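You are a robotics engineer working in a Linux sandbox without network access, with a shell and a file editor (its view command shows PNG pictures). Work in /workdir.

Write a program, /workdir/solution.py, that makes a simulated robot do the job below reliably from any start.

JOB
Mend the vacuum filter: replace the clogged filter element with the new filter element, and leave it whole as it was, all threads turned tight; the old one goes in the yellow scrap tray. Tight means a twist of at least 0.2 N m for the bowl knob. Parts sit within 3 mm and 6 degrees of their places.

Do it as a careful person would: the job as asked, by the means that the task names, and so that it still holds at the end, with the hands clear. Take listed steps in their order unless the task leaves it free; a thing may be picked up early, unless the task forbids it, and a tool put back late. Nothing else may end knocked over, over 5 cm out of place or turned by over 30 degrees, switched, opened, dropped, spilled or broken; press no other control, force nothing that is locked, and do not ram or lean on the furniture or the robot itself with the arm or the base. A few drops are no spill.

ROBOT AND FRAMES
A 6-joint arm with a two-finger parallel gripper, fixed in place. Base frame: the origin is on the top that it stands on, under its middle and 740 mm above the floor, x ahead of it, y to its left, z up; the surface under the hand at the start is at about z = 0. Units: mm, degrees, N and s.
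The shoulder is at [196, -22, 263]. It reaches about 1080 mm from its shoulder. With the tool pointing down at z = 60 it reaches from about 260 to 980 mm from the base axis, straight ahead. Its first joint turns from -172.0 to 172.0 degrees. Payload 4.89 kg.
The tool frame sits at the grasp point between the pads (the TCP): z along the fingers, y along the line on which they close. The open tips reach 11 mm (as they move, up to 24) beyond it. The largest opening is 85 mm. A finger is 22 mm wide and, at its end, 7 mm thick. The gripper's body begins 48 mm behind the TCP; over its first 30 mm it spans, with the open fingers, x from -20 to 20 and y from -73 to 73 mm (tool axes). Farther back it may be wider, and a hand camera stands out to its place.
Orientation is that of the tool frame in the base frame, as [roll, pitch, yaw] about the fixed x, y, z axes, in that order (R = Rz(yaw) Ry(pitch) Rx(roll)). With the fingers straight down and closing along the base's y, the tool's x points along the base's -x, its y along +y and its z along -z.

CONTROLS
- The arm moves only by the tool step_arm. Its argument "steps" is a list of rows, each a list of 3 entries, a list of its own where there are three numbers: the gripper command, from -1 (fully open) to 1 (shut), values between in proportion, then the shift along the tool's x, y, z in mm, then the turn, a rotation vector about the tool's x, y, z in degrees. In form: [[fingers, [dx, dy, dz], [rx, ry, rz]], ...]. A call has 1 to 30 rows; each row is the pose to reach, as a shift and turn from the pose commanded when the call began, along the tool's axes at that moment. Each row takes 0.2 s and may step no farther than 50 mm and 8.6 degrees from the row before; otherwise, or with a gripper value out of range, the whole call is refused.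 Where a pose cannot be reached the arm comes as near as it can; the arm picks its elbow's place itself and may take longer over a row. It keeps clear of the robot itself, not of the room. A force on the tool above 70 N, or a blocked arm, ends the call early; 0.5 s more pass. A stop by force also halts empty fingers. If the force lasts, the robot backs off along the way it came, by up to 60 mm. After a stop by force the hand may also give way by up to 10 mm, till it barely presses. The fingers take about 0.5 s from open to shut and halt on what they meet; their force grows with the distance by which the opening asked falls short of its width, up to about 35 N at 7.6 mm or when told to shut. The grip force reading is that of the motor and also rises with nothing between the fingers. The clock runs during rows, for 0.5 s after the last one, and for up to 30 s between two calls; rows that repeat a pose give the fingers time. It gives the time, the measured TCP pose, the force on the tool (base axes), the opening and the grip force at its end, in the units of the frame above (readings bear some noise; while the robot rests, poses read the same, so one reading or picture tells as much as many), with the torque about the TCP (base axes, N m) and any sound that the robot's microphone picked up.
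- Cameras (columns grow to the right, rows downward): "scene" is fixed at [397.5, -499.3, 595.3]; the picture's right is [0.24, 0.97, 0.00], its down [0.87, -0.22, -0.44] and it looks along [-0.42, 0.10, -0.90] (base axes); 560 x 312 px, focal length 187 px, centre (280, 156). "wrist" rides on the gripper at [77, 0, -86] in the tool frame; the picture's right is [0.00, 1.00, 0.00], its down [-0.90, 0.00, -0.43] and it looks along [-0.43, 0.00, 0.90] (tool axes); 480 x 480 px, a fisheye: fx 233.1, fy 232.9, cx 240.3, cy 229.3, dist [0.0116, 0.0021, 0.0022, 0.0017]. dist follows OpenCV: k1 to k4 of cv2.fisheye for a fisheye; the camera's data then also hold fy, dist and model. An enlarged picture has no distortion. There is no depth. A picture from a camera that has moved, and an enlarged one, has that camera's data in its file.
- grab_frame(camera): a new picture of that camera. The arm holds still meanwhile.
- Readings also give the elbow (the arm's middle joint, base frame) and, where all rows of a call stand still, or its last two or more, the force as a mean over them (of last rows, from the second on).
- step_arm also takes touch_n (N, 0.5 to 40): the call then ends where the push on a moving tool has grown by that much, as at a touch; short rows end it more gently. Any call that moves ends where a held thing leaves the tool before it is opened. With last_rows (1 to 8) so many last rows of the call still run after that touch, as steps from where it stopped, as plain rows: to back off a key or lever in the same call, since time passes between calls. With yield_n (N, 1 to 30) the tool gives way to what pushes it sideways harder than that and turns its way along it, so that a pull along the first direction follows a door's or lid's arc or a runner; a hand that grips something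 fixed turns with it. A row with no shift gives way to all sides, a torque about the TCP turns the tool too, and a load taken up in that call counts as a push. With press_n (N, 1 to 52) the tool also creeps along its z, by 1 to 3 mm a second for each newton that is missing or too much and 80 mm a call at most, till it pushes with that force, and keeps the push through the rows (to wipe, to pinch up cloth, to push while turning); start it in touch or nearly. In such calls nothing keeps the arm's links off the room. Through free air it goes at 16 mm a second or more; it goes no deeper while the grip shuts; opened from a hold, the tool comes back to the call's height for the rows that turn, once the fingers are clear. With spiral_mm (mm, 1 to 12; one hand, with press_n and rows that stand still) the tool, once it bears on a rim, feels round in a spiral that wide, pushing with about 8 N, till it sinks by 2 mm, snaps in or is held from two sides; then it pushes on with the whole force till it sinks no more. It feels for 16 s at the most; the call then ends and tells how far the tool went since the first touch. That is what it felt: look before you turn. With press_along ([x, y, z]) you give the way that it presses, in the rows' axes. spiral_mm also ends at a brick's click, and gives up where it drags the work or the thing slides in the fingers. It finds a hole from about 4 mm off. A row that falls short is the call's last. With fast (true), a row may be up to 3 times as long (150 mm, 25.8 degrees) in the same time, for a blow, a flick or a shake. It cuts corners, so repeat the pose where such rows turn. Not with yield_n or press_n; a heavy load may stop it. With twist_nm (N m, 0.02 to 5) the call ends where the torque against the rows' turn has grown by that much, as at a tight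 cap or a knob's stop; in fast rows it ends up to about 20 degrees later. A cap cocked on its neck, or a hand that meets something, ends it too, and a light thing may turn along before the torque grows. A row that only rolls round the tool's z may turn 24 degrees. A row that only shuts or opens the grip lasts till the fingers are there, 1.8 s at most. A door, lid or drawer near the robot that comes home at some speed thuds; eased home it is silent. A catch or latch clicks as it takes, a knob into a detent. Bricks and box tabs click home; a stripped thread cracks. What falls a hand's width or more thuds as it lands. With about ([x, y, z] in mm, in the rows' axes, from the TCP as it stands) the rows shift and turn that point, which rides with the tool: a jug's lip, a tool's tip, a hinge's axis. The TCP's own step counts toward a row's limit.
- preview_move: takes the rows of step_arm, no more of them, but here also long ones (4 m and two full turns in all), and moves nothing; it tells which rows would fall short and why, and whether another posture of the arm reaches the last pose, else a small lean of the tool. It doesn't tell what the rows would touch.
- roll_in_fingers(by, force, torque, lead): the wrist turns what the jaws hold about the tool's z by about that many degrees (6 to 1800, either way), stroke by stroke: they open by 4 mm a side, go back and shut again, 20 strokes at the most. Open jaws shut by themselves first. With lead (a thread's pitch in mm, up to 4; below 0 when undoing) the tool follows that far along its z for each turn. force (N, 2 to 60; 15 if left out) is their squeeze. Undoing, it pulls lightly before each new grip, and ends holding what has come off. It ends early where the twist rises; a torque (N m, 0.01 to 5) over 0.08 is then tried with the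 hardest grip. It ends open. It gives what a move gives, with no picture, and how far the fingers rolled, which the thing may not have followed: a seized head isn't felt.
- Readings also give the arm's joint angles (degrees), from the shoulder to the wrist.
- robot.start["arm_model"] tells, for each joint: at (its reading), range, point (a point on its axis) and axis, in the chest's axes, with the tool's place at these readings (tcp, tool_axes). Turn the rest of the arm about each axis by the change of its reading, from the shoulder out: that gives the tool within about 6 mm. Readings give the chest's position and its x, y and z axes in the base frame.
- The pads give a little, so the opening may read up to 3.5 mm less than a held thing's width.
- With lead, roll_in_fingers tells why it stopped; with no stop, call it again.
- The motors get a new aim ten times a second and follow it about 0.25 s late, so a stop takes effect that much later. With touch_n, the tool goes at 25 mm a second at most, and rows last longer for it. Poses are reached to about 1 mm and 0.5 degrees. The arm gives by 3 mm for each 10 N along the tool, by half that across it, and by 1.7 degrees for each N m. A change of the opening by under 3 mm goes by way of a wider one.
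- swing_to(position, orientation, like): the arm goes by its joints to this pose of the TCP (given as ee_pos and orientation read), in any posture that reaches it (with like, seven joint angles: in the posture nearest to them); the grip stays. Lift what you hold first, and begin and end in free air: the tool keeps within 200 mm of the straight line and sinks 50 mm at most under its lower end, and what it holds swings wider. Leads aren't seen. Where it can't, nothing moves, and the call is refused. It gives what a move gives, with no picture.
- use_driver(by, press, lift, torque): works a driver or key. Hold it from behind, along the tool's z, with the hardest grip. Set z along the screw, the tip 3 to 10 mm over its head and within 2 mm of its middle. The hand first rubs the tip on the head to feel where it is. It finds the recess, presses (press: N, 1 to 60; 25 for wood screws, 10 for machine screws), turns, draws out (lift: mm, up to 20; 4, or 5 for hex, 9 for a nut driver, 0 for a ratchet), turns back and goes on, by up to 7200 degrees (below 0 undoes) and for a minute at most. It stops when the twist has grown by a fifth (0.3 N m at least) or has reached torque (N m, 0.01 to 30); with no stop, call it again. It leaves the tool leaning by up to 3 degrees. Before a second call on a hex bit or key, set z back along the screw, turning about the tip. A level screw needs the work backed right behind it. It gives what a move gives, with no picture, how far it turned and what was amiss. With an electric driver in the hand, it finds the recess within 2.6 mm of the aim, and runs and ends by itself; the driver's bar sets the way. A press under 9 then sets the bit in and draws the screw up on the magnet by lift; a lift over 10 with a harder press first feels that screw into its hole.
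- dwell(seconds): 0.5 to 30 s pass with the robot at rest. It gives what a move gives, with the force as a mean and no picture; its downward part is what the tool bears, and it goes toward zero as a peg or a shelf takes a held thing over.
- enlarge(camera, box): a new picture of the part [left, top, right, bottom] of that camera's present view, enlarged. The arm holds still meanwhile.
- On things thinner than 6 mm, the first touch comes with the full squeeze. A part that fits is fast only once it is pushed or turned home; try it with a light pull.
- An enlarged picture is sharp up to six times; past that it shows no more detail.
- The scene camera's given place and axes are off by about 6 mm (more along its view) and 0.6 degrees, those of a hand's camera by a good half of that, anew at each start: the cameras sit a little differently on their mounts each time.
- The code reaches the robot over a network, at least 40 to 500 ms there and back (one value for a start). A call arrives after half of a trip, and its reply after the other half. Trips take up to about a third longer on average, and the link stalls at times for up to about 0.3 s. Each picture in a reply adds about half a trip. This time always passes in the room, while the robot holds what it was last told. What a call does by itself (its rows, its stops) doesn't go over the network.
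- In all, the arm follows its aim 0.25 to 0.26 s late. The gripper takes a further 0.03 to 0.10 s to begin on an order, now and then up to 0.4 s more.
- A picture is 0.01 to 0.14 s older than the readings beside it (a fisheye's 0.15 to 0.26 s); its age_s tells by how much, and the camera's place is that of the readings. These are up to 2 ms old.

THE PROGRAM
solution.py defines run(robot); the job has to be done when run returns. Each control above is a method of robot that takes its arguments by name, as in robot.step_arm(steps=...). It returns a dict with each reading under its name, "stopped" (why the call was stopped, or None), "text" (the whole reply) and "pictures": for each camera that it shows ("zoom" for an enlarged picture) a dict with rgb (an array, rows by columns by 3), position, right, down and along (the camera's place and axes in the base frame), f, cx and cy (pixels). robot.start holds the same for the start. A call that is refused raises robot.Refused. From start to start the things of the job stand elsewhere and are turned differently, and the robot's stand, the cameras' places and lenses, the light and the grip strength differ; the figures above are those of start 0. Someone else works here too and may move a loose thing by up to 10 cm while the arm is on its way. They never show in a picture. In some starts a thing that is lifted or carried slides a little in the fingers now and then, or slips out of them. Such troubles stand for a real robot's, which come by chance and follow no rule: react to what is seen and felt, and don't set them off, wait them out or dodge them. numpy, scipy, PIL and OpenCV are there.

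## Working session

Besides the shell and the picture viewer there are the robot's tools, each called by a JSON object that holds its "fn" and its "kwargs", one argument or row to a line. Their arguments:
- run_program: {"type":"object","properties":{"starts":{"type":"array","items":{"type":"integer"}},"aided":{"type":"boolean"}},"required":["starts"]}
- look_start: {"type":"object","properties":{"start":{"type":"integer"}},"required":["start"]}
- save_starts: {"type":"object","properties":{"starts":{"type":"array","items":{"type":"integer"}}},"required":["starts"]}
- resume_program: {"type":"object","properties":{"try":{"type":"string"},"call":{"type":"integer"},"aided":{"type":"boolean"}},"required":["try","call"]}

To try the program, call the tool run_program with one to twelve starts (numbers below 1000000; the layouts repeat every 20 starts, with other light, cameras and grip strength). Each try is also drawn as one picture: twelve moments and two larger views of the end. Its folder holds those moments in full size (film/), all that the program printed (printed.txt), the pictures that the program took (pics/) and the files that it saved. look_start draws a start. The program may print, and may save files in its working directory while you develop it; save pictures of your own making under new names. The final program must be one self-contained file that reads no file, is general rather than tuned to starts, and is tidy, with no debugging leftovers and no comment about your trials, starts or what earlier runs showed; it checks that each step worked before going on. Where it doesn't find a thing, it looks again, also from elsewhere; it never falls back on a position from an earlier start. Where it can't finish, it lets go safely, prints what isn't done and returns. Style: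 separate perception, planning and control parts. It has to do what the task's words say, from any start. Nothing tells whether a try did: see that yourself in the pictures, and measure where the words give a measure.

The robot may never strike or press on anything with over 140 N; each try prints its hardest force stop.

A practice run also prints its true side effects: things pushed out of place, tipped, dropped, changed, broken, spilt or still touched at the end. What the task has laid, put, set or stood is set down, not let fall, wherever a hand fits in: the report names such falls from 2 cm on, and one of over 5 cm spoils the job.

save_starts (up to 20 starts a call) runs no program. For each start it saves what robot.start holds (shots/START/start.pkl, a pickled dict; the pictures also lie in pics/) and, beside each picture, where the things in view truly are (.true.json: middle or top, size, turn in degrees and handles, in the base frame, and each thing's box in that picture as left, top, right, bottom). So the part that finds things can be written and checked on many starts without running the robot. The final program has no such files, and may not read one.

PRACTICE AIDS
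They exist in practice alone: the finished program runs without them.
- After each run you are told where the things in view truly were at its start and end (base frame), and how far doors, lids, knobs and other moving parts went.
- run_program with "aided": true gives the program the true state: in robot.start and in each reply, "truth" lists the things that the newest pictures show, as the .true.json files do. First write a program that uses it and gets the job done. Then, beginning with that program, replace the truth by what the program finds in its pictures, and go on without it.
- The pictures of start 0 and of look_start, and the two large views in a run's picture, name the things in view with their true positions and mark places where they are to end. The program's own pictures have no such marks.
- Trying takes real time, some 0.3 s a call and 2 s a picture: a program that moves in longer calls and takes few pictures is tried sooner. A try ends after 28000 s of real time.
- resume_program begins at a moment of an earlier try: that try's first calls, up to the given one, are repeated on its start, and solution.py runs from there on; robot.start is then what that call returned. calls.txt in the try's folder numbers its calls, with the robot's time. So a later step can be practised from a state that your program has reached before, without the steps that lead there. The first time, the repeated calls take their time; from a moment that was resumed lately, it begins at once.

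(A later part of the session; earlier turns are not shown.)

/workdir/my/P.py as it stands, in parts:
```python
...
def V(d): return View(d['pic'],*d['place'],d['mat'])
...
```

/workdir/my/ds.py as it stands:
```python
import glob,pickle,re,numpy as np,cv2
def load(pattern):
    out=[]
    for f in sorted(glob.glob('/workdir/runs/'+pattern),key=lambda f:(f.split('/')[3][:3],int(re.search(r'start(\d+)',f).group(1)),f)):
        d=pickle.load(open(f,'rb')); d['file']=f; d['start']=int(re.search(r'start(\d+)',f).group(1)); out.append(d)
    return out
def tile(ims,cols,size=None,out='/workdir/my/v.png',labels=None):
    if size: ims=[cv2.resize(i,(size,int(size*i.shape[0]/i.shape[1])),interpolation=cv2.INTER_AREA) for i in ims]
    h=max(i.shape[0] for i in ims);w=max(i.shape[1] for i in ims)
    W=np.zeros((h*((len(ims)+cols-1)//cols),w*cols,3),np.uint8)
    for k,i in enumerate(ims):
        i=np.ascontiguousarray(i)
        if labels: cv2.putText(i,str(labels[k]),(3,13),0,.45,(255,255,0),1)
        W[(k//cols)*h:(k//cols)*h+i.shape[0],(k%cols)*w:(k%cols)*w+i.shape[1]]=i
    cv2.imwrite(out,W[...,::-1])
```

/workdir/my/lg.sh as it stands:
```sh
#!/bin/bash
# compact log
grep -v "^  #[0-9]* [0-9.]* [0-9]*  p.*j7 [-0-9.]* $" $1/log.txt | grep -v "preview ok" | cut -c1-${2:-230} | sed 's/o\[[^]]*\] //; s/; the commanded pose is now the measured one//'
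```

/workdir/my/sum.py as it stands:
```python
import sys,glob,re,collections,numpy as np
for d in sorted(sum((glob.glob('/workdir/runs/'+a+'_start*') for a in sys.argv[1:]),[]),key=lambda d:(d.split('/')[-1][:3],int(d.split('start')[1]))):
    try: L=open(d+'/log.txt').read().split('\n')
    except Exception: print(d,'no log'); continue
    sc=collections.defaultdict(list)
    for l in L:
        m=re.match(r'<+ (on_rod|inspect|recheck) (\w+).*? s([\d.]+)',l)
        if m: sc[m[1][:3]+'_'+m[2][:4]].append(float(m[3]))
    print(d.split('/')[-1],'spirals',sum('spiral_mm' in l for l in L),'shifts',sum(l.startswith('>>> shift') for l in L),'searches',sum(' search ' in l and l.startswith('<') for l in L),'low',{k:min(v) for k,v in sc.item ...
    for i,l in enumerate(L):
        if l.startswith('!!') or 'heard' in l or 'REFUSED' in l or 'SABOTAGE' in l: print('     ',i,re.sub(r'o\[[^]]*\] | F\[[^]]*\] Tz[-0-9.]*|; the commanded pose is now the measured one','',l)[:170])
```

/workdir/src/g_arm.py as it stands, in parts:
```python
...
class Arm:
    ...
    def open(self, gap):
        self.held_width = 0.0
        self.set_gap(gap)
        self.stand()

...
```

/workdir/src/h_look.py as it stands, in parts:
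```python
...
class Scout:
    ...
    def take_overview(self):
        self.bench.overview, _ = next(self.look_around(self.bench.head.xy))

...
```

{"fn": "run_program", "kwargs": {
  "starts": [1,3,4,5,6,8,9,10,12,13,15,16],
  "aided": true
}}

```text
start 1: the program ran to its end; ended at 701 s after 251 calls; force stops 0; side effects: none; picture: runs/018_start1/film.png
truly, at the start (base frame, mm): filter head middle [523.0, 103.0, 72.0], turned 16.0 degrees; new filter element middle [525.0, 240.0, 28.0], turned 160.0 degrees; baffle plate middle [523.0, 103.0, 104.0], turned 16.0 degrees; filter bowl middle [523.0, 103.0, 78.0], turned 16.0 degrees; sealing ring middle [523.0, 103.0, 122.0], turned 16.0 degrees; bowl knob middle [523.0, 103.0, 137.0], turned 16.0 degrees; clogged filter element middle [523.0, 103.0, 68.0], turned 16.0 degrees; yellow scrap tray top [756.0, 243.0, 4.0], turned -25.0 degrees
truly, at the end (base frame, mm): filter head middle [520.0, 103.0, 72.0], turned 17.0 degrees; new filter element middle [521.0, 102.0, 68.0], turned 141.0 degrees; baffle plate middle [520.0, 102.0, 104.0], turned 32.0 degrees; filter bowl middle [521.0, 102.0, 78.0], turned 10.0 degrees; sealing ring middle [520.0, 102.0, 122.0], turned 19.0 degrees; bowl knob middle [520.0, 103.0, 137.0], turned -67.0 degrees; clogged filter element middle [757.0, 242.0, 32.0], turned 19.0 degrees; yellow scrap tray top [756.0, 243.0, 4.0], turned -25.0 degrees; scrap tray middle [756.0, 243.0, 18.0], turned -25.0 degrees; filter parts tray middle [237.0, 219.0, 10.0], turned -28.0 degrees; filter leaflet middle [450.0, 501.0, 133.0], turned -3.0 degrees
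The filter has its new element, the knob is tight, and the old element is in the scrap tray.

start 3: the program ran to its end; ended at 693 s after 225 calls; force stops 0; side effects: none; picture: runs/018_start3/film.png
truly, at the start (base frame, mm): filter head middle [245.0, -531.0, 72.0], turned -132.0 degrees; new filter element middle [113.0, -323.0, 28.0], turned -58.0 degrees; baffle plate middle [245.0, -531.0, 104.0], turned -132.0 degrees; filter bowl middle [245.0, -531.0, 78.0], turned -132.0 degrees; sealing ring middle [245.0, -531.0, 122.0], turned -132.0 degrees; bowl knob middle [245.0, -531.0, 137.0], turned -132.0 degrees; clogged filter element middle [245.0, -531.0, 68.0], turned -132.0 degrees; yellow scrap tray top [304.0, -734.0, 4.0], turned -81.0 degrees; filter leaflet middle [546.0, -527.0, 133.0], turned -86.0 degrees; filter parts tray middle [280.0, -226.0, 10.0], turned -98.0 degrees
truly, at the end (base frame, mm): filter head middle [245.0, -530.0, 72.0], turned -133.0 degrees; new filter element middle [245.0, -530.0, 68.0], turned -49.0 degrees; baffle plate middle [245.0, -530.0, 104.0], turned -134.0 degrees; filter bowl middle [245.0, -530.0, 78.0], turned -138.0 degrees; sealing ring middle [245.0, -529.0, 122.0], turned -109.0 degrees; bowl knob middle [245.0, -530.0, 137.0], turned -167.0 degrees; clogged filter element middle [307.0, -733.0, 32.0], turned -137.0 degrees; yellow scrap tray top [304.0, -734.0, 4.0], turned -81.0 degrees; scrap tray middle [304.0, -734.0, 18.0], turned -81.0 degrees; filter leaflet middle [546.0, -527.0, 133.0], turned -86.0 degrees; filter parts tray middle [280.0, -226.0, 10.0], turned -98.0 degrees
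The filter has its new element, the knob is tight, and the old element is in the scrap tray.

start 4: the program ran to its end; ended at 683 s after 226 calls; force stops 0; side effects: none; picture: runs/018_start4/film.png
truly, at the start (base frame, mm): filter head middle [98.0, -476.0, 72.0], turned -58.0 degrees; new filter element middle [188.0, -310.0, 34.0], turned -113.0 degrees; baffle plate middle [98.0, -476.0, 104.0], turned -58.0 degrees; filter bowl middle [98.0, -476.0, 78.0], turned -58.0 degrees; sealing ring middle [98.0, -476.0, 122.0], turned -58.0 degrees; bowl knob middle [98.0, -476.0, 137.0], turned -58.0 degrees; clogged filter element middle [98.0, -476.0, 68.0], turned -58.0 degrees; yellow scrap tray top [145.0, -694.0, 4.0], turned -116.0 degrees; scrap tray middle [145.0, -694.0, 18.0], turned -116.0 degrees; filter leaflet middle [453.0, -381.0, 133.0], turned -90.0 degrees
truly, at the end (base frame, mm): filter head middle [98.0, -475.0, 72.0], turned -60.0 degrees; new filter element middle [98.0, -476.0, 68.0], turned -125.0 degrees; baffle plate middle [98.0, -476.0, 104.0], turned -68.0 degrees; filter bowl middle [98.0, -475.0, 78.0], turned -52.0 degrees; sealing ring middle [98.0, -475.0, 122.0], turned -60.0 degrees; bowl knob middle [98.0, -475.0, 137.0], turned -81.0 degrees; clogged filter element middle [147.0, -694.0, 32.0], turned -45.0 degrees; yellow scrap tray top [145.0, -694.0, 4.0], turned -116.0 degrees; scrap tray middle [145.0, -694.0, 18.0], turned -116.0 degrees; filter parts tray middle [210.0, -228.0, 10.0], turned -95.0 degrees; filter leaflet middle [453.0, -381.0, 133.0], turned -90.0 degrees
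The filter has its new element, the knob is tight, and the old element is in the scrap tray.

start 5: the program ran to its end; ended at 326 s after 92 calls; force stops 0; side effects: none; picture: runs/018_start5/film.png
truly, at the start (base frame, mm): filter head middle [116.0, -480.0, 72.0], turned -91.0 degrees; new filter element middle [220.0, -441.0, 28.0], turned 124.0 degrees; baffle plate middle [116.0, -480.0, 104.0], turned -91.0 degrees; filter bowl middle [116.0, -480.0, 78.0], turned -91.0 degrees; sealing ring middle [116.0, -480.0, 122.0], turned -91.0 degrees; bowl knob middle [116.0, -480.0, 137.0], turned -91.0 degrees; clogged filter element middle [116.0, -480.0, 68.0], turned -91.0 degrees; yellow scrap tray top [197.0, -703.0, 4.0], turned -93.0 degrees; scrap tray middle [197.0, -703.0, 18.0], turned -93.0 degrees
truly, at the end (base frame, mm): filter head middle [116.0, -479.0, 72.0], turned -91.0 degrees; new filter element middle [220.0, -441.0, 28.0], turned 124.0 degrees; baffle plate middle [117.0, -479.0, 104.0], turned -91.0 degrees; filter bowl middle [117.0, -479.0, 78.0], turned -91.0 degrees; sealing ring middle [293.0, -492.0, 6.0], turned -58.0 degrees; bowl knob middle [239.0, -546.0, 9.0], turned -53.0 degrees; clogged filter element middle [117.0, -479.0, 68.0], turned -91.0 degrees; yellow scrap tray top [197.0, -703.0, 4.0], turned -93.0 degrees; scrap tray middle [197.0, -703.0, 18.0], turned -93.0 degrees; filter parts tray middle [203.0, -256.0, 10.0], turned -103.0 degrees; filter leaflet middle [441.0, -486.0, 133.0], turned -91.0 degrees
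Stopped because there is no room for the hand. Not done: take off the bowl; take off the baffle plate; set the clogged element in the scrap tray; fit the new element; fit the baffle plate; fit the bowl; fit the sealing ring; fit and tighten the knob.

start 6: the program ran to its end; ended at 881 s after 531 calls; force stops 4, the hardest at 84 N; side effects: none; picture: runs/018_start6/film.png
truly, at the start (base frame, mm): filter head middle [470.0, -244.0, 72.0], turned -25.0 degrees; new filter element middle [299.0, -124.0, 34.0], turned 119.0 degrees; baffle plate middle [470.0, -244.0, 104.0], turned -25.0 degrees; filter bowl middle [470.0, -244.0, 78.0], turned -25.0 degrees; sealing ring middle [470.0, -244.0, 122.0], turned -25.0 degrees; bowl knob middle [470.0, -244.0, 137.0], turned -25.0 degrees; clogged filter element middle [470.0, -244.0, 68.0], turned -25.0 degrees; yellow scrap tray top [682.0, -400.0, 4.0], turned -39.0 degrees; filter leaflet middle [684.0, 1.0, 133.0], turned -40.0 degrees; filter parts tray middle [321.0, -45.0, 10.0], turned -42.0 degrees
truly, at the end (base frame, mm): filter head middle [470.0, -244.0, 72.0], turned -25.0 degrees; new filter element middle [299.0, -124.0, 34.0], turned 119.0 degrees; baffle plate middle [470.0, -244.0, 104.0], turned -25.0 degrees; filter bowl middle [470.0, -244.0, 78.0], turned -25.0 degrees; bowl knob middle [470.0, -244.0, 137.0], turned -25.0 degrees; clogged filter element middle [470.0, -244.0, 68.0], turned -25.0 degrees; yellow scrap tray top [682.0, -400.0, 4.0], turned -39.0 degrees; filter leaflet middle [709.0, 72.0, 133.0], turned -45.0 degrees
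Stopped because the arm was stopped on its way. Not done: find the filter, the scrap tray and the new element; take off the knob; take off the sealing ring; take off the bowl; take off the baffle plate; set the clogged element in the scrap tray; fit the new element; fit the baffle plate; fit the bowl; fit the sealing ring; fit and tighten the knob.

start 8: the program ran to its end; ended at 822 s after 245 calls; force stops 0; side effects: none; picture: runs/018_start8/film.png
truly, at the start (base frame, mm): filter head middle [185.0, -517.0, 72.0], turned -74.0 degrees; new filter element middle [48.0, -423.0, 28.0], turned -178.0 degrees; baffle plate middle [185.0, -517.0, 104.0], turned -74.0 degrees; filter bowl middle [185.0, -517.0, 78.0], turned -74.0 degrees; bowl knob middle [185.0, -517.0, 137.0], turned -74.0 degrees; clogged filter element middle [185.0, -517.0, 68.0], turned -74.0 degrees; yellow scrap tray top [203.0, -707.0, 4.0], turned -104.0 degrees; filter leaflet middle [428.0, -593.0, 133.0], turned -90.0 degrees; scrap tray middle [203.0, -707.0, 18.0], turned -104.0 degrees; filter parts tray middle [173.0, -252.0, 10.0], turned -104.0 degrees
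truly, at the end (base frame, mm): filter head middle [184.0, -516.0, 72.0], turned -74.0 degrees; new filter element middle [184.0, -516.0, 68.0], turned -120.0 degrees; baffle plate middle [184.0, -515.0, 104.0], turned -174.0 degrees; filter bowl middle [185.0, -517.0, 78.0], turned -53.0 degrees; sealing ring middle [185.0, -516.0, 122.0], turned -67.0 degrees; bowl knob middle [184.0, -516.0, 137.0], turned -106.0 degrees; clogged filter element middle [205.0, -709.0, 32.0], turned -73.0 degrees; yellow scrap tray top [203.0, -707.0, 4.0], turned -104.0 degrees; filter leaflet middle [428.0, -593.0, 133.0], turned -90.0 degrees; scrap tray middle [203.0, -707.0, 18.0], turned -104.0 degrees; filter parts tray middle [173.0, -252.0, 10.0], turned -104.0 degrees
The filter has its new element, the knob is tight, and the old element is in the scrap tray.

start 9: the program ran to its end; ended at 755 s after 228 calls; force stops 0; side effects: none; picture: runs/018_start9/film.png
truly, at the start (base frame, mm): filter head middle [275.0, -456.0, 72.0], turned -54.0 degrees; new filter element middle [146.0, -492.0, 28.0], turned 98.0 degrees; baffle plate middle [275.0, -456.0, 104.0], turned -54.0 degrees; filter bowl middle [275.0, -456.0, 78.0], turned -54.0 degrees; bowl knob middle [275.0, -456.0, 137.0], turned -54.0 degrees; clogged filter element middle [275.0, -456.0, 68.0], turned -54.0 degrees; yellow scrap tray top [259.0, -720.0, 4.0], turned -111.0 degrees; filter leaflet middle [549.0, -583.0, 133.0], turned -93.0 degrees; scrap tray middle [259.0, -720.0, 18.0], turned -111.0 degrees
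truly, at the end (base frame, mm): filter head middle [275.0, -455.0, 72.0], turned -53.0 degrees; new filter element middle [275.0, -455.0, 68.0], turned 92.0 degrees; baffle plate middle [275.0, -455.0, 104.0], turned -48.0 degrees; filter bowl middle [275.0, -455.0, 78.0], turned -53.0 degrees; sealing ring middle [274.0, -455.0, 122.0], turned -55.0 degrees; bowl knob middle [275.0, -455.0, 137.0], turned -96.0 degrees; clogged filter element middle [259.0, -718.0, 32.0], turned -64.0 degrees; yellow scrap tray top [259.0, -720.0, 4.0], turned -111.0 degrees; filter leaflet middle [549.0, -583.0, 133.0], turned -93.0 degrees; scrap tray middle [259.0, -720.0, 18.0], turned -111.0 degrees; filter parts tray middle [271.0, -178.0, 10.0], turned -98.0 degrees
The filter has its new element, the knob is tight, and the old element is in the scrap tray.

start 10: the program ran to its end; ended at 1061 s after 268 calls; force stops 0; side effects: none; picture: runs/018_start10/film.png
truly, at the start (base frame, mm): filter head middle [272.0, -526.0, 72.0], turned -79.0 degrees; new filter element middle [231.0, -284.0, 34.0], turned -28.0 degrees; baffle plate middle [272.0, -526.0, 104.0], turned -79.0 degrees; filter bowl middle [272.0, -526.0, 78.0], turned -79.0 degrees; sealing ring middle [272.0, -526.0, 122.0], turned -79.0 degrees; bowl knob middle [272.0, -526.0, 137.0], turned -79.0 degrees; clogged filter element middle [272.0, -526.0, 68.0], turned -79.0 degrees; yellow scrap tray top [235.0, -750.0, 4.0], turned -79.0 degrees; filter leaflet middle [483.0, -488.0, 133.0], turned -92.0 degrees; filter parts tray middle [218.0, -236.0, 10.0], turned -107.0 degrees
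truly, at the end (base frame, mm): filter head middle [271.0, -524.0, 72.0], turned -79.0 degrees; new filter element middle [271.0, -525.0, 68.0], turned -20.0 degrees; baffle plate middle [271.0, -524.0, 104.0], turned -72.0 degrees; filter bowl middle [272.0, -524.0, 78.0], turned -79.0 degrees; sealing ring middle [271.0, -524.0, 122.0], turned -79.0 degrees; bowl knob middle [271.0, -524.0, 137.0], turned -111.0 degrees; clogged filter element middle [235.0, -750.0, 32.0], turned -87.0 degrees; yellow scrap tray top [235.0, -750.0, 4.0], turned -79.0 degrees; filter leaflet middle [483.0, -488.0, 133.0], turned -92.0 degrees; scrap tray middle [235.0, -750.0, 18.0], turned -79.0 degrees; filter parts tray middle [218.0, -236.0, 10.0], turned -107.0 degrees
The filter has its new element, the knob is tight, and the old element is in the scrap tray.

start 12: the program ran to its end; ended at 333 s after 92 calls; force stops 0; side effects: none; picture: runs/018_start12/film.png
truly, at the start (base frame, mm): filter head middle [111.0, -525.0, 72.0], turned -85.0 degrees; new filter element middle [218.0, -439.0, 28.0], turned -69.0 degrees; baffle plate middle [111.0, -525.0, 104.0], turned -85.0 degrees; filter bowl middle [111.0, -525.0, 78.0], turned -85.0 degrees; bowl knob middle [111.0, -525.0, 137.0], turned -85.0 degrees; clogged filter element middle [111.0, -525.0, 68.0], turned -85.0 degrees; yellow scrap tray top [147.0, -728.0, 4.0], turned -113.0 degrees; filter parts tray middle [166.0, -253.0, 10.0], turned -85.0 degrees; filter leaflet middle [428.0, -538.0, 133.0], turned -95.0 degrees
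truly, at the end (base frame, mm): filter head middle [111.0, -524.0, 72.0], turned -85.0 degrees; new filter element middle [218.0, -439.0, 28.0], turned -69.0 degrees; baffle plate middle [111.0, -524.0, 104.0], turned -85.0 degrees; filter bowl middle [111.0, -524.0, 78.0], turned -85.0 degrees; sealing ring middle [222.0, -618.0, 6.0], turned -96.0 degrees; bowl knob middle [241.0, -546.0, 9.0], turned -75.0 degrees; clogged filter element middle [111.0, -524.0, 68.0], turned -85.0 degrees; yellow scrap tray top [147.0, -728.0, 4.0], turned -113.0 degrees; scrap tray middle [147.0, -728.0, 18.0], turned -113.0 degrees; filter leaflet middle [428.0, -538.0, 133.0], turned -95.0 degrees; filter parts tray middle [166.0, -253.0, 10.0], turned -85.0 degrees
Stopped because there is no room for the hand. Not done: take off the bowl; take off the baffle plate; set the clogged element in the scrap tray; fit the new element; fit the baffle plate; fit the bowl; fit the sealing ring; fit and tighten the knob.

start 13: the program ran to its end; ended at 767 s after 225 calls; force stops 0; side effects: none; picture: runs/018_start13/film.png
truly, at the start (base frame, mm): filter head middle [360.0, -372.0, 72.0], turned -45.0 degrees; new filter element middle [460.0, -295.0, 28.0], turned 121.0 degrees; baffle plate middle [360.0, -372.0, 104.0], turned -45.0 degrees; filter bowl middle [360.0, -372.0, 78.0], turned -45.0 degrees; sealing ring middle [360.0, -372.0, 122.0], turned -45.0 degrees; bowl knob middle [360.0, -372.0, 137.0], turned -45.0 degrees; clogged filter element middle [360.0, -372.0, 68.0], turned -45.0 degrees; yellow scrap tray top [616.0, -447.0, 4.0], turned -82.0 degrees; filter leaflet middle [620.0, -46.0, 133.0], turned -45.0 degrees;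 filter parts tray middle [284.0, -70.0, 10.0], turned -49.0 degrees
truly, at the end (base frame, mm): filter head middle [359.0, -371.0, 72.0], turned -45.0 degrees; new filter element middle [359.0, -371.0, 68.0], turned 98.0 degrees; baffle plate middle [359.0, -372.0, 104.0], turned -44.0 degrees; filter bowl middle [359.0, -371.0, 78.0], turned -59.0 degrees; sealing ring middle [359.0, -371.0, 122.0], turned -44.0 degrees; bowl knob middle [359.0, -371.0, 137.0], turned -8.0 degrees; clogged filter element middle [617.0, -448.0, 32.0], turned -46.0 degrees; yellow scrap tray top [616.0, -447.0, 4.0], turned -82.0 degrees; scrap tray middle [616.0, -447.0, 18.0], turned -82.0 degrees; filter parts tray middle [284.0, -70.0, 10.0], turned -49.0 degrees
The filter has its new element, the knob is tight, and the old element is in the scrap tray.

start 15: the program ran to its end; ended at 810 s after 274 calls; force stops 1, the hardest at 70 N; side effects: none; picture: runs/018_start15/film.png
truly, at the start (base frame, mm): filter head middle [163.0, -521.0, 72.0], turned -122.0 degrees; new filter element middle [229.0, -244.0, 34.0], turned 32.0 degrees; baffle plate middle [163.0, -521.0, 104.0], turned -122.0 degrees; filter bowl middle [163.0, -521.0, 78.0], turned -122.0 degrees; sealing ring middle [163.0, -521.0, 122.0], turned -122.0 degrees; bowl knob middle [163.0, -521.0, 137.0], turned -122.0 degrees; clogged filter element middle [163.0, -521.0, 68.0], turned -122.0 degrees; yellow scrap tray top [227.0, -721.0, 4.0], turned -78.0 degrees; filter parts tray middle [252.0, -227.0, 10.0], turned -75.0 degrees; filter leaflet middle [517.0, -500.0, 133.0], turned -90.0 degrees
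truly, at the end (base frame, mm): filter head middle [163.0, -520.0, 72.0], turned -123.0 degrees; new filter element middle [162.0, -520.0, 68.0], turned 12.0 degrees; baffle plate middle [163.0, -520.0, 104.0], turned -114.0 degrees; filter bowl middle [163.0, -520.0, 78.0], turned -121.0 degrees; sealing ring middle [163.0, -520.0, 122.0], turned -117.0 degrees; bowl knob middle [163.0, -520.0, 137.0], turned -145.0 degrees; clogged filter element middle [227.0, -723.0, 32.0], turned -117.0 degrees; yellow scrap tray top [227.0, -721.0, 4.0], turned -78.0 degrees; scrap tray middle [227.0, -721.0, 18.0], turned -78.0 degrees; filter leaflet middle [517.0, -500.0, 133.0], turned -90.0 degrees; filter parts tray middle [252.0, -227.0, 10.0], turned -75.0 degrees
The filter has its new element, the knob is tight, and the old element is in the scrap tray.

start 16: the program ran to its end; ended at 718 s after 226 calls; force stops 0; side effects: none; picture: runs/018_start16/film.png
truly, at the start (base frame, mm): filter head middle [214.0, 594.0, 72.0], turned 30.0 degrees; new filter element middle [222.0, 349.0, 28.0], turned -46.0 degrees; baffle plate middle [214.0, 594.0, 104.0], turned 30.0 degrees; filter bowl middle [214.0, 594.0, 78.0], turned 30.0 degrees; sealing ring middle [214.0, 594.0, 122.0], turned 30.0 degrees; bowl knob middle [214.0, 594.0, 137.0], turned 30.0 degrees; clogged filter element middle [214.0, 594.0, 68.0], turned 30.0 degrees; yellow scrap tray top [338.0, 459.0, 4.0], turned -38.0 degrees; scrap tray middle [338.0, 459.0, 18.0], turned -38.0 degrees
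truly, at the end (base frame, mm): filter head middle [214.0, 592.0, 72.0], turned 29.0 degrees; new filter element middle [213.0, 592.0, 68.0], turned -28.0 degrees; baffle plate middle [213.0, 593.0, 104.0], turned 39.0 degrees; filter bowl middle [213.0, 593.0, 78.0], turned 36.0 degrees; sealing ring middle [213.0, 593.0, 122.0], turned 24.0 degrees; bowl knob middle [214.0, 592.0, 137.0], turned 3.0 degrees; clogged filter element middle [338.0, 461.0, 32.0], turned 12.0 degrees; yellow scrap tray top [338.0, 459.0, 4.0], turned -38.0 degrees; filter leaflet middle [26.0, 702.0, 133.0], turned 51.0 degrees; scrap tray middle [338.0, 459.0, 18.0], turned -38.0 degrees; filter parts tray middle [31.0, 309.0, 10.0], turned 57.0 degrees
The filter has its new element, the knob is tight, and the old element is in the scrap tray.
```

```bash
cd /workdir; python3 my/sum.py 018 | cut -c1-220
```

```text
018_start1 spirals 2 shifts 0 searches 2 low {'on__bowl': 0.33, 'ins_bowl': 0.24, 'rec_bowl': 0.43} ['END 700.9 real 721']
018_start3 spirals 1 shifts 0 searches 1 low {'on__bowl': 0.32, 'ins_bowl': 0.42} ['END 693.0 real 734']
018_start4 spirals 1 shifts 0 searches 1 low {'on__bowl': 0.24, 'ins_bowl': 0.41} ['END 682.8 real 673']
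018_start5 spirals 0 shifts 0 searches 1 low {'on__bowl': 0.33} ['END 326.0 real 377']
      79 !! 293.4 choose_spot Trouble('there is no room for the hand') 
      85 !! 299.2 choose_spot Trouble('there is no room for the hand') 
      91 !! 305.2 choose_spot Trouble('there is no room for the hand') 
      97 !! 311.1 choose_spot Trouble('there is no room for the hand') 
      103 !! 317.0 choose_spot Trouble('there is no room for the hand') 
      109 !! 323.1 choose_spot Trouble('there is no room for the hand') 
018_start6 spirals 0 shifts 0 searches 0 low {'ins_new': 0.0} ['END 881.3 real 937']
      165 !! 257.5 search Trouble('the new element was not found') 
      233 !! 378.7 inspect Trouble('the arm was stopped on its way') 
      353 !! 570.9 inspect Trouble('the arm was stopped on its way') 
      431 !! 696.7 inspect Trouble('the arm was stopped on its way') 
      434 !! 703.1 find_filter Trouble('the arm was stopped on its way') 
      550 !! 879.9 inspect Trouble('the arm was stopped on its way') 
018_start8 spirals 2 shifts 1 searches 1 low {'on__bowl': 0.32, 'ins_bowl': 0.44, 'rec_bowl': 0.49} ['END 821.6 real 767']
018_start9 spirals 3 shifts 0 searches 1 low {'on__bowl': 0.32, 'ins_bowl': 0.37, 'rec_bowl': 0.49} ['END 754.8 real 742']
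018_start10 spirals 1 shifts 0 searches 1 low {'ins_new': 0.18, 'on__bowl': 0.31, 'ins_bowl': 0.39, 'rec_bowl': 0.47} ['END 1061.1 real 1042']
      279 !! 724.0 tighten Trouble('the knob did not get tight') 
018_start12 spirals 0 shifts 0 searches 1 low {'on__bowl': 0.29} ['END 332.7 real 342']
      79 !! 296.9 choose_spot Trouble('there is no room for the hand') 
      85 !! 303.5 choose_spot Trouble('there is no room for the hand') 
      91 !! 310.1 choose_spot Trouble('there is no room for the hand') 
      97 !! 316.6 choose_spot Trouble('there is no room for the hand') 
      103 !! 323.1 choose_spot Trouble('there is no room for the hand') 
      109 !! 329.5 choose_spot Trouble('there is no room for the hand') 
018_start13 spirals 0 shifts 0 searches 1 low {'on__bowl': 0.34, 'ins_bowl': 0.42, 'rec_bowl': 0.46} ['END 766.5 real 719']
018_start15 spirals 2 shifts 0 searches 2 low {'ins_new': 0.17, 'on__bowl': 0.31, 'ins_bowl': 0.27, 'rec_bowl': 0.47} ['END 809.6 real 815']
      112   #101 355.4 16  p[348.9, -475.3, 100.2] F[-0.5, -0.7, 1.8] Tz0.01 gap5.9 j7 -49.8 heard: thud | stops so far: 1, the hardest at 70 N | stopped in row 16: the force on th
      113 !! 355.4 set_down Trouble('the part slipped out of the fingers') 
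018_start16 spirals 3 shifts 0 searches 1 low {'on__bowl': 0.33} ['END 717.4 real 698']
```

```bash
cd /workdir && my/lg.sh runs/018_start6 200 | head -70; grep -n "force on\|stopped in" runs/018_start6/log.txt | cut -c1-330
```

```text
>> survey
<<< find_filter -> None  headerr[-2.2  0.1]
   mount [ 0.8  0.7  1.8 -0.2  0.1  0.2] [ 470.2 -244. ] 0.679980173757112
<<< calibrate -> None  headerr[0.2 0. ]
<<< take_overview -> None 
   rec 1 new element [ 339. -165.] 0.0 P[ 344.5 -158.    20.9] t90 s0.32
   rec 1 new element [ 831. -318.] 0.0 P[ 853.3 -322.5   20.2] t90 s0.24
   rec 1 new element [ 522. -240.] 40.0 P[ 513.9 -236.    58.4] t90 s0.20
   rec 1 new element [ 507. -627.] 0.0 P[ 496.3 -636.6   19.9] t89 s0.15
   rec 1 new element [441. -54.] 0.0 P[435.6 -48.8  20.1] t90 s0.26
   rec 1 new element [ 504. -294.] 10.0 P[ 511.2 -281.3   28.9] t90 s0.24
   rec 1 new element [ 771. -186.] 0.0 P[ 765.4 -176.    20.2] t90 s0.17
   rec 1 new element [ 438. -198.] 10.0 P[ 444.1 -201.2   29.5] t90 s0.30
   rec 2 new element [ 344.5 -158.    20.9] 0.0 P[ 340.9 -156.9   16.2] t90 s0.26
   rec 2 new element [ 344.5 -158.    20.9] 6.0 P[ 341.2 -156.5   20.2] t90 s0.25
<<<< inspect new element -> P[ 340.9 -156.9   16.2] t90 s0.26 err[ 41.9 -32.9 -17.8] true tilt 0
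   rec 2 new element [ 444.1 -201.2   29.5] 40.0 P[ 449.7 -206.5   62. ] t89 s0.20
   rec 2 new element [ 444.1 -201.2   29.5] 10.0 P[ 434.5 -202.5   30.6] t89 s0.18
<<<< inspect new element -> P[ 449.4 -206.2   60.4] t88 s0.20 err[150.4 -82.2  26.4] true tilt 0
   rec 2 new element [435.6 -48.8  20.1] 0.0 P[434.6 -53.4  20.1] t89 s0.20
   rec 2 new element [435.6 -48.8  20.1] 6.0 P[434.1 -53.9  24.7] t91 s0.18
<<<< inspect new element -> P[434.8 -53.3  20.2] t89 s0.20 err[135.8  70.7 -13.8] true tilt 0
   rec 1 new element [489.  60.] 0.0 P[501.5  70.6  19. ] t90 s0.21
   rec 1 new element [ 717. -144.] 0.0 P[ 732.1 -146.5   20.2] t91 s0.23
   rec 1 new element [681. -81.] 0.0 P[654.8 -81.5  21.1] t90 s0.31
   rec 1 new element [ 267. -480.] 0.0 P[ 271.1 -496.5   20. ] t90 s0.19
   rec 1 new element [624. -63.] 0.0 P[612.  -44.8  20.3] t89 s0.32
   rec 1 new element [ 198. -405.] 0.0 P[ 180.4 -405.1   20.1] t90 s0.11
   rec 1 new element [555.  -6.] 0.0 P[580.1  -5.1  19.9] t90 s0.16
   rec 1 new element [ 339. -165.] 0.0 P[ 344.3 -155.2   19.7] t90 s0.24
   rec 2 new element [612.  -44.8  20.3] 0.0 P[625.5 -39.3  19.8] t89 s0.18
   rec 2 new element [612.  -44.8  20.3] 6.0 P[625.5 -39.3  24.4] t89 s0.17
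<<<< inspect new element -> P[626.  -39.1  20.2] t87 s0.19 err[327.   84.9 -13.8] true tilt 0
   rec 2 new element [654.8 -81.5  21.1] 0.0 P[657.  -76.5  18.7] t90 s0.13
   rec 2 new element [654.8 -81.5  21.1] 6.0 P[657.2 -76.8  27.9] t90 s0.14
<<<< inspect new element -> P[657.6 -77.1  26.2] t91 s0.15 err[358.6  46.9  -7.8] true tilt 0
   rec 1 new element [393. 120.] 0.0 P[381.4 140.5  20.3] t90 s0.24
   rec 1 new element [ 477. -228.] 40.0 P[ 474.4 -236.5   68.5] t1 s0.27
   rec 1 new element [ 420. -252.] 40.0 P[ 421.6 -241.7   60.1] t91 s0.23
   rec 1 new element [ 240. -450.] 0.0 P[ 217.7 -442.6   20. ] t90 s0.08
   rec 1 new element [ 786. -138.] 0.0 P[ 763.  -127.5   20.9] t95 s0.32
   rec 1 new element [333. 279.] 0.0 P[338.7 275.1  27.3] t0 s0.23
   rec 1 new element [627.  18.] 0.0 P[648.3   2.6  20.3] t90 s0.26
   rec 1 new element [ 129. -339.] 0.0 P[ 113.8 -337.2   20.3] t90 s0.09
   rec 2 new element [ 763.  -127.5   20.9] 0.0 P[ 769.5 -114.    19.9] t91 s0.10
   rec 2 new element [ 763.  -127.5   20.9] 6.0 P[ 770.8 -114.5   26.1] t89 s0.10
<<<< inspect new element -> P[ 768.6 -113.1   20.2] t88 s0.12 err[469.6  10.9 -13.8] true tilt 0
   rec 2 new element [ 474.4 -236.5   68.5] 40.0 P[ 463.6 -247.1   68.2] t1 s0.17
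   rec 2 new element [ 474.4 -236.5   68.5] 10.0 P[ 475.3 -237.2   32.3] t93 s0.13
<<<< inspect new element -> P[ 463.5 -247.3   68. ] t1 s0.17 err[ 164.5 -123.3   34. ] true tilt 0
   rec 2 new element [648.3   2.6  20.3] 0.0 P[660.7   2.8  19. ] t90 s0.13
   rec 2 new element [648.3   2.6  20.3] 6.0 P[660.8   3.1  26.3] t90 s0.12
<<<< inspect new element -> P[660.6   2.8  20.2] t89 s0.13 err[361.6 126.8 -13.8] true tilt 0
   rec 1 new element [ 462. -315.] 0.0 P[ 462.7 -296.9   34.2] t1 s0.26
   rec 1 new element [ 723. -384.] 4.0 P[ 722.1 -396.3   23.8] t90 s0.25
   rec 1 new element [498. 144.] 0.0 P[508.2 146.5  19.9] t90 s0.20
   rec 1 new element [ 114. -306.] 0.0 P[  91.8 -310.7   20.2] t90 s0.11
   rec 1 new element [690. -12.] 0.0 P[705.8   5.8  18.6] t91 s0.23
   rec 1 new element [ 786. -546.] 0.0 P[ 785.4 -556.3   20.3] t90 s0.34
   rec 1 new element [780. -75.] 0.0 P[796.5 -84.8  18.6] t90 s0.24
   rec 1 new element [561.  81.] 0.0 P[582.5  66.1  19.7] t90 s0.24
   rec 2 new element [ 785.4 -556.3   20.3] 0.0 P[ 790.  -543.6   20.8] t90 s0.01
   rec 2 new element [ 785.4 -556.3   20.3] 6.0 P[ 792.9 -551.2   26. ] t90 s0.01
<<<< inspect new element -> P[ 793.1 -551.1   26.2] t90 s0.00 err[ 494.1 -427.1   -7.8] true tilt 0
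   rec 2 new element [ 462.7 -296.9   34.2] 10.0 P[ 474.7 -289.9   28.6] t90 s0.06
   rec 2 new element [ 462.7 -296.9   34.2] 0.0 P[ 475.5 -289.4   21.2] t90 s0.07
<<<< inspect new element -> P[ 475.9 -289.3   20.2] t89 s0.07 err[ 176.9 -165.3  -13.8] true tilt 0
   rec 2 new element [ 722.1 -396.3   23.8] 4.0 P[ 729.7 -403.8   24.4] t89 s0.03
<<<< inspect new element -> P[ 729.7 -403.8   24.2] t89 s0.00 err[ 430.7 -279.8   -9.8] true tilt 0
   rec 1 new element [ 636. -603.] 0.0 P[ 653.9 -615.3   20.3] t91 s0.23
233:  #225 378.7 4  p[868.6, -36.1, 224.3] o[-178.9, 1.0, -86.0] F[-2.4, -5.4, 3.1] Tz-0.37 gap81.4 j7 -106.5 stops so far: 1, the hardest at 78 N | stopped in row 4: the force on the tool passed its limit at 78 N (the readings are from after the stop); the commanded pose is now the measured one
353:  #341 570.9 4  p[838.5, -22.9, 227.0] o[178.3, 0.5, 174.1] F[-3.6, -0.3, 4.1] Tz0.13 gap84.7 j7 -6.3 stops so far: 2, the hardest at 78 N | stopped in row 4: the force on the tool passed its limit at 76 N (the readings are from after the stop); the commanded pose is now the measured one
431:  #417 696.7 4  p[867.3, -33.6, 222.0] o[-178.3, 1.8, -86.9] F[0.2, -1.0, 0.5] Tz0.04 gap82.0 j7 -105.7 stops so far: 3, the hardest at 81 N | stopped in row 4: the force on the tool passed its limit at 81 N (the readings are from after the stop); the commanded pose is now the measured one
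550:  #530 879.9 4  p[845.9, -29.0, 228.8] o[178.2, 0.4, 173.5] F[-2.9, -0.8, 3.4] Tz0.1 gap83.9 j7 -6.0 stops so far: 4, the hardest at 84 N | stopped in row 4: the force on the tool passed its limit at 84 N (the readings are from after the stop); the commanded pose is now the measured one
```

```bash
cd /workdir && sed -n 100,135p runs/018_start15/log.txt | cut -c1-420; echo; sed -n 262,300p runs/018_start10/log.txt | cut -c1-300
```

```text
  #90 336.8 10  p[160.1, -561.4, 391.4] o[179.9, -0.1, 86.6] F[0.0, -0.2, -0.7] Tz0.02 gap85.2 j7 -0.1 
<<< take_overview -> None 
  #92 339.3 6  p[163.0, -520.5, 189.3] o[-180.0, -0.1, 86.6] F[0.4, -0.6, 0.4] Tz-0.03 gap85.2 j7 -0.1 
<<< on_rod bowl -> P[ 162.3 -520.    76.6] t0 s0.33 err[ 0.3  1.  -1.4] true tilt 0 headerr[-0.4  0.7]
  #94 preview ok
<<< choose_spot bowl -> L(H[ 348.  -474.    67.3] y158 l0 t0 m53) 
  #95 342.8 3  p[162.3, -520.6, 155.6] o[-180.0, -0.2, 86.6] F[-0.2, 0.7, -0.5] Tz0.01 gap79.3 j7 -0.2 
  #96 343.8 1  p[161.7, -519.8, 143.4] o[-180.0, -0.1, 86.6] F[0.4, 0.8, 0.1] Tz0.01 gap79.3 j7 -0.2 
  #97 346.2 8 {'touch_n': 5.0} p[162.9, -520.4, 107.8] o[-180.0, -0.1, 86.6] F[-0.2, -0.1, 0.3] Tz0.0 gap79.3 j7 -0.1 
  #98 347.9 1  p[162.8, -520.6, 108.3] o[-179.8, 0.1, 86.6] F[0.0, -0.06, 0.54] Tz0.0 gap56.4 j7 0.1 
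<<< close_on bowl -> None held [ 0.3 -0.  30.3] gap 56.4
  #99 349.1 2  p[162.8, -520.7, 115.4] o[-179.8, 0.1, 86.6] F[-0.5, 1.3, -1.6] Tz0.02 gap56.4 j7 0.0 
  #100 351.3 6  p[162.7, -521.8, 231.8] o[-179.8, 0.1, 86.6] F[0.1, -0.1, -0.4] Tz0.01 gap56.4 j7 0.0 
  #101 355.4 16  p[348.9, -475.3, 100.2] o[179.9, -0.2, 157.2] F[-0.5, -0.7, 1.8] Tz0.01 gap5.9 j7 -49.8 heard: thud | stops so far: 1, the hardest at 70 N | stopped in row 16: the force on the tool passed its limit at 70 N (the readings are from after the stop); the commanded pose is now the measured one
!! 355.4 set_down Trouble('the part slipped out of the fingers') 
  #102 356.9 1  p[349.5, -475.9, 99.8] o[179.8, -0.2, 157.2] F[0.04, -0.11, 0.76] Tz0.02 gap79.2 j7 -49.8 stops so far: 1, the hardest at 70 N
  #103 358.5 4  p[348.4, -475.3, 147.0] o[179.9, -0.2, 157.2] F[-0.6, 0.6, -0.1] Tz0.01 gap79.2 j7 -49.9 stops so far: 1, the hardest at 70 N
  #104 361.4 dwell {'seconds': 2.0} p[348.4, -475.4, 147.0] o[179.9, -0.2, 157.2] F[0.29, -0.06, -0.07] Tz0.02 gap79.2 j7 -49.9 stops so far: 1, the hardest at 70 N
>> take_off bowl
  #105 365.8 18  p[159.1, -562.2, 388.9] o[179.8, 0.0, 86.4] F[-1.0, 0.6, 0.0] Tz-0.01 gap85.1 j7 -0.1 stops so far: 1, the hardest at 70 N
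<<< take_overview -> None 
  #107 368.4 6  p[164.2, -520.8, 189.4] o[180.0, 0.2, 86.5] F[0.2, 0.0, -0.2] Tz0.01 gap85.1 j7 0.2 stops so far: 1, the hardest at 70 N
<<< on_rod bowl -> None  headerr[-0.2  0.6]
  #109 374.2 14  p[358.7, -514.9, 389.1] o[-180.0, -0.1, 107.5] F[0.6, -0.9, -0.1] Tz-0.01 gap85.1 j7 -0.4 stops so far: 1, the hardest at 70 N
   rec 1 bowl [ 351. -486.] 0.0 P[ 348.3 -477.    37.3] t0 s0.39
   rec 1 bowl [ 159. -480.] 40.0 P[ 178.8 -495.6   68.1] t90 s0.09
   rec 1 bowl [ 165. -573.] 40.0 P[ 168.4 -549.6   69.2] t90 s0.06
   rec 1 bowl [ 207. -834.] 0.0 P[ 220.5 -852.1   37.3] t0 s0.07
   rec 1 bowl [ 705. -336.] 0.0 P[ 727.1 -333.1   28.6] t89 s0.08
   rec 1 bowl [ 624. -885.] 0.0 P[ 620.8 -888.7   28.6] t90 s0.08
   rec 1 bowl [ 762. -786.] 0.0 P[ 769.5 -793.8   28.6] t90 s0.09
  #118 385.6 6  p[330.7, -419.0, 220.9] o[-179.9, -0.1, 107.5] F[0.4, 0.1, 0.4] Tz-0.01 gap85.1 j7 -0.2 stops so far: 1, the hardest at 70 N
  #120 388.5 4  p[374.3, -561.3, 220.9] o[-180.0, -0.1, 107.5] F[0.7, 0.0, 0.2] Tz-0.01 gap85.1 j7 -0.2 stops so far: 1, the hardest at 70 N
   rec 2 bowl [ 348.3 -477.    37.3] 0.0 P[ 350.4 -479.2   36.1] t1 s0.29
   rec 2 bowl [ 348.3 -477.    37.3] 6.0 P[ 350.8 -479.7   41.1] t1 s0.23
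<<<< inspect bowl -> P[ 350.5 -479.2   38. ] t1 s0.27 err[ 2.5 -1.2 -0. ] true tilt 0

  #226 575.0 6  p[153.4, -506.8, 219.9] o[179.8, -0.1, 85.3] F[-0.4, 0.6, -0.2] Tz-0.01 gap85.4 j7 0.0 
  #228 576.9 4  p[143.2, -654.8, 217.6] o[-179.9, -0.4, 85.4] F[-0.2, -0.5, -0.3] Tz0.01 gap85.4 j7 0.2 
<<< inspect knob -> P[ 148.9 -565.     8.6] t0 s0.71 err[-0.1  0.  -0.4] true tilt 0
  #230 preview ok
<<< choose_grasp knob -> G(H[ 148.9 -565.    25.5] y75 l0 held[ 0.   0.  16.9] w33/55 rl0 direct m97) 
  #231 580.9 8  p[149.8, -565.5, 61.5] o[179.9, -0.1, 75.5] F[0.6, 0.1, 1.4] Tz0.0 gap55.1 j7 10.0 
<<< recheck knob -> P[ 148.8 -565.1    8.7] t0 s0.68 err[-0.2 -0.1 -0.3] true tilt 0
  #233 582.5 1  p[149.7, -565.9, 50.0] o[179.9, 0.0, 75.0] F[0.9, 0.0, 0.3] Tz-0.01 gap55.1 j7 10.5 
  #234 584.3 5 {'touch_n': 5.0} p[148.3, -564.7, 24.3] o[179.9, 0.0, 75.0] F[-1.2, -0.5, 0.3] Tz-0.01 gap55.1 j7 10.3 
  #235 585.4 1  p[148.3, -565.0, 24.8] o[179.9, 0.0, 75.0] F[0.17, 0.2, 0.12] Tz0.0 gap33.9 j7 10.3 
<<< close_on knob -> None held [ 0.1  0.  16.1] gap 33.9
  #236 588.5 12  p[271.4, -525.0, 188.2] o[179.9, -0.1, 98.1] F[-0.5, -0.4, 0.3] Tz0.01 gap33.9 j7 0.1 
  #237 589.5 1  p[271.4, -525.3, 180.8] o[179.9, -0.2, 98.1] F[0.3, 0.8, -0.1] Tz-0.02 gap33.9 j7 0.1 
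  #238 591.4 8 {'touch_n': 4.0} p[271.1, -525.6, 167.6] o[-179.8, -0.1, 98.4] F[-0.2, 0.2, 0.8] Tz-0.03 gap33.9 j7 -0.1 stopped in row 6: TOUCH
  #239 597.4 3 {'press_n': 10.0, 'spiral_mm': 4.0} p[271.4, -526.4, 159.9] o[-179.9, -0.5, 98.4] F[0.24, 0.22, 7.13] Tz0.01 gap33.9 j7 -0.1 the tool went since the first touch: [0.0, -0.2, 0.0] | stopped in row 3: it sank and bears again, or is held from two sides; the commanded pose is now the meas
<<< seat -> None foot 134.8
  #240 661.1 roll_in_fingers {'by': 1800.0, 'lead': 1.25, 'force': 25.0, 'torque': 0.4} p[271.0, -525.8, 157.2] o[-179.8, -0.6, -51.8] F[0.0, 0.14, -0.01] Tz-0.04 gap50.3 j7 149.8 fingers rolled: 1050.0 | strokes: 7
  #241 724.0 roll_in_fingers {'by': 1800.0, 'lead': 1.25, 'force': 25.0, 'torque': 0.4} p[270.5, -525.2, 157.2] o[-179.6, -0.5, -51.9] F[0.27, 0.07, -0.12] Tz0.01 gap49.6 j7 149.8 fingers rolled: 900.0 | strokes: 6
!! 724.0 tighten Trouble('the knob did not get tight') 
  #242 725.2 1  p[270.5, -525.2, 157.1] o[-179.6, -0.5, -51.9] F[-0.14, -0.13, -0.09] Tz0.0 gap54.5 j7 149.8 
  #243 726.5 3  p[269.8, -525.1, 193.0] o[179.9, -0.4, -51.9] F[0.7, 0.4, 0.6] Tz-0.01 gap54.5 j7 149.9 
  #244 729.2 dwell {'seconds': 2.0} p[269.8, -525.0, 192.8] o[179.9, -0.3, -51.9] F[-0.06, -0.13, 0.09] Tz0.0 gap54.5 j7 149.9 
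>> fit knob
  #245 734.1 21  p[281.7, -593.8, 190.5] o[-179.9, -0.2, 98.5] F[-0.9, -0.2, 0.6] Tz-0.01 gap85.0 j7 -0.2 
  #247 735.6 2  p[270.6, -523.9, 191.0] o[179.9, 0.2, 98.4] F[0.3, 0.2, 0.1] Tz0.0 gap85.0 j7 -0.3 
<<< on_rod knob -> P[ 270.8 -525.9  137.2] t0 s0.66 err[-0.2  0.1 -0.8] true tilt 0 headerr[-0.2  0.1]
  #249 738.1 1  p[270.9, -525.1, 189.1] o[-180.0, 0.0, 98.4] F[-0.5, -0.4, 0.0] Tz0.01 gap55.2 j7 -0.2 
  #250 739.1 1  p[271.2, -526.6, 176.8] o[-180.0, 0.0, 98.4] F[-0.1, -0.2, 0.5] Tz-0.01 gap55.2 j7 -0.2 
  #251 740.8 5 {'touch_n': 5.0} p[270.6, -526.7, 153.3] o[-180.0, 0.0, 97.9] F[-0.4, 0.1, 0.7] Tz0.0 gap55.2 j7 0.2 
  #252 742.4 1  p[271.0, -526.5, 152.5] o[179.9, 0.0, 97.9] F[-0.07, 0.11, 0.23] Tz-0.03 gap34.1 j7 0.2 
<<< close_on knob -> None held [ 0.6 -0.  15.5] gap 34.1
  #253 806.0 roll_in_fingers {'by': -1800.0, 'lead': -1.25, 'force': 25.0, 'torque': 1.0} p[270.3, -525.2, 155.3] o[-179.3, 0.2, -111.8] F[0.23, -0.02, 0.19] Tz-0.01 gap50.5 j7 -150.4 fingers rolled: -870.0 | strokes: 6
  #254 880.1 roll_in_fingers {'by': -1800.0, 'lead': -1.25, 'force': 25.0} p[270.5, -525.6, 157.9] o[179.4, 0.4, -111.2] F[0.32, 0.25, -0.05] Tz0.03 gap50.5 j7 -150.5 fingers rolled: -900.0 | strokes: 6
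  #255 897.0 roll_in_fingers {'by': -1800.0, 'lead': -1.25, 'force': 25.0} p[270.5, -525.4, 165.0] o[179.4, 0.5, -111.3] F[-0.2, 0.3, -0.6] Tz-0.02 gap33.2 j7 -150.4 fingers rolled: -180.0 | strokes: 2 | stopped: it has come off its thread and is still held
  #256 898.0 1  p[270.5, -525.3, 164.9] o[179.4, 0.5, -111.3] F[0.04, -0.17, -0.22] Tz0.02 gap33.2 j7 -150.4 
<<< unscrew -> None 
  #257 899.1 2  p[270.9, -526.4, 172.6] o[-179.9, 0.4, -111.3] F[0.2, 0.3, -0.2] Tz-0.05 gap33.2 j7 -150.7 
  #258 901.0 6 {'touch_n': 4.0} p[270.4, -525.3, 159.8] o[-179.9, 0.4, -111.3] F[-0.1, 0.7, 1.3] Tz0.0 gap33.2 j7 -150.7 stopped in row 6: TOUCH
<<< seat -> None foot 135.3
```

```bash
cd /workdir && python3 -c "
import json,glob
for s in (0,6):
    for t in json.load(open(glob.glob(f'shots/{s}/*scene*.true.json')[0] if glob.glob(f'shots/{s}/*scene*.true.json') else glob.glob(f'shots/{s}/**/*scene*.true.json',recursive=True)[0])):
        if 'leaflet' in str(t) or 'parts tray' in str(t): print(t)
"
cat > my/t.py <<'E'
from P import *
ims=[];lab=[]
for s in (6,5,12,16,1,13):
    d=load(f'018_start{s}/d*take_overview.pkl')[0]; v=V(d)
    ims.append(d['pic']['rgb']); lab.append(s)
tile(ims,3,480,labels=lab)
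E
cd my && python3 t.py
```

```text
(no output)
```

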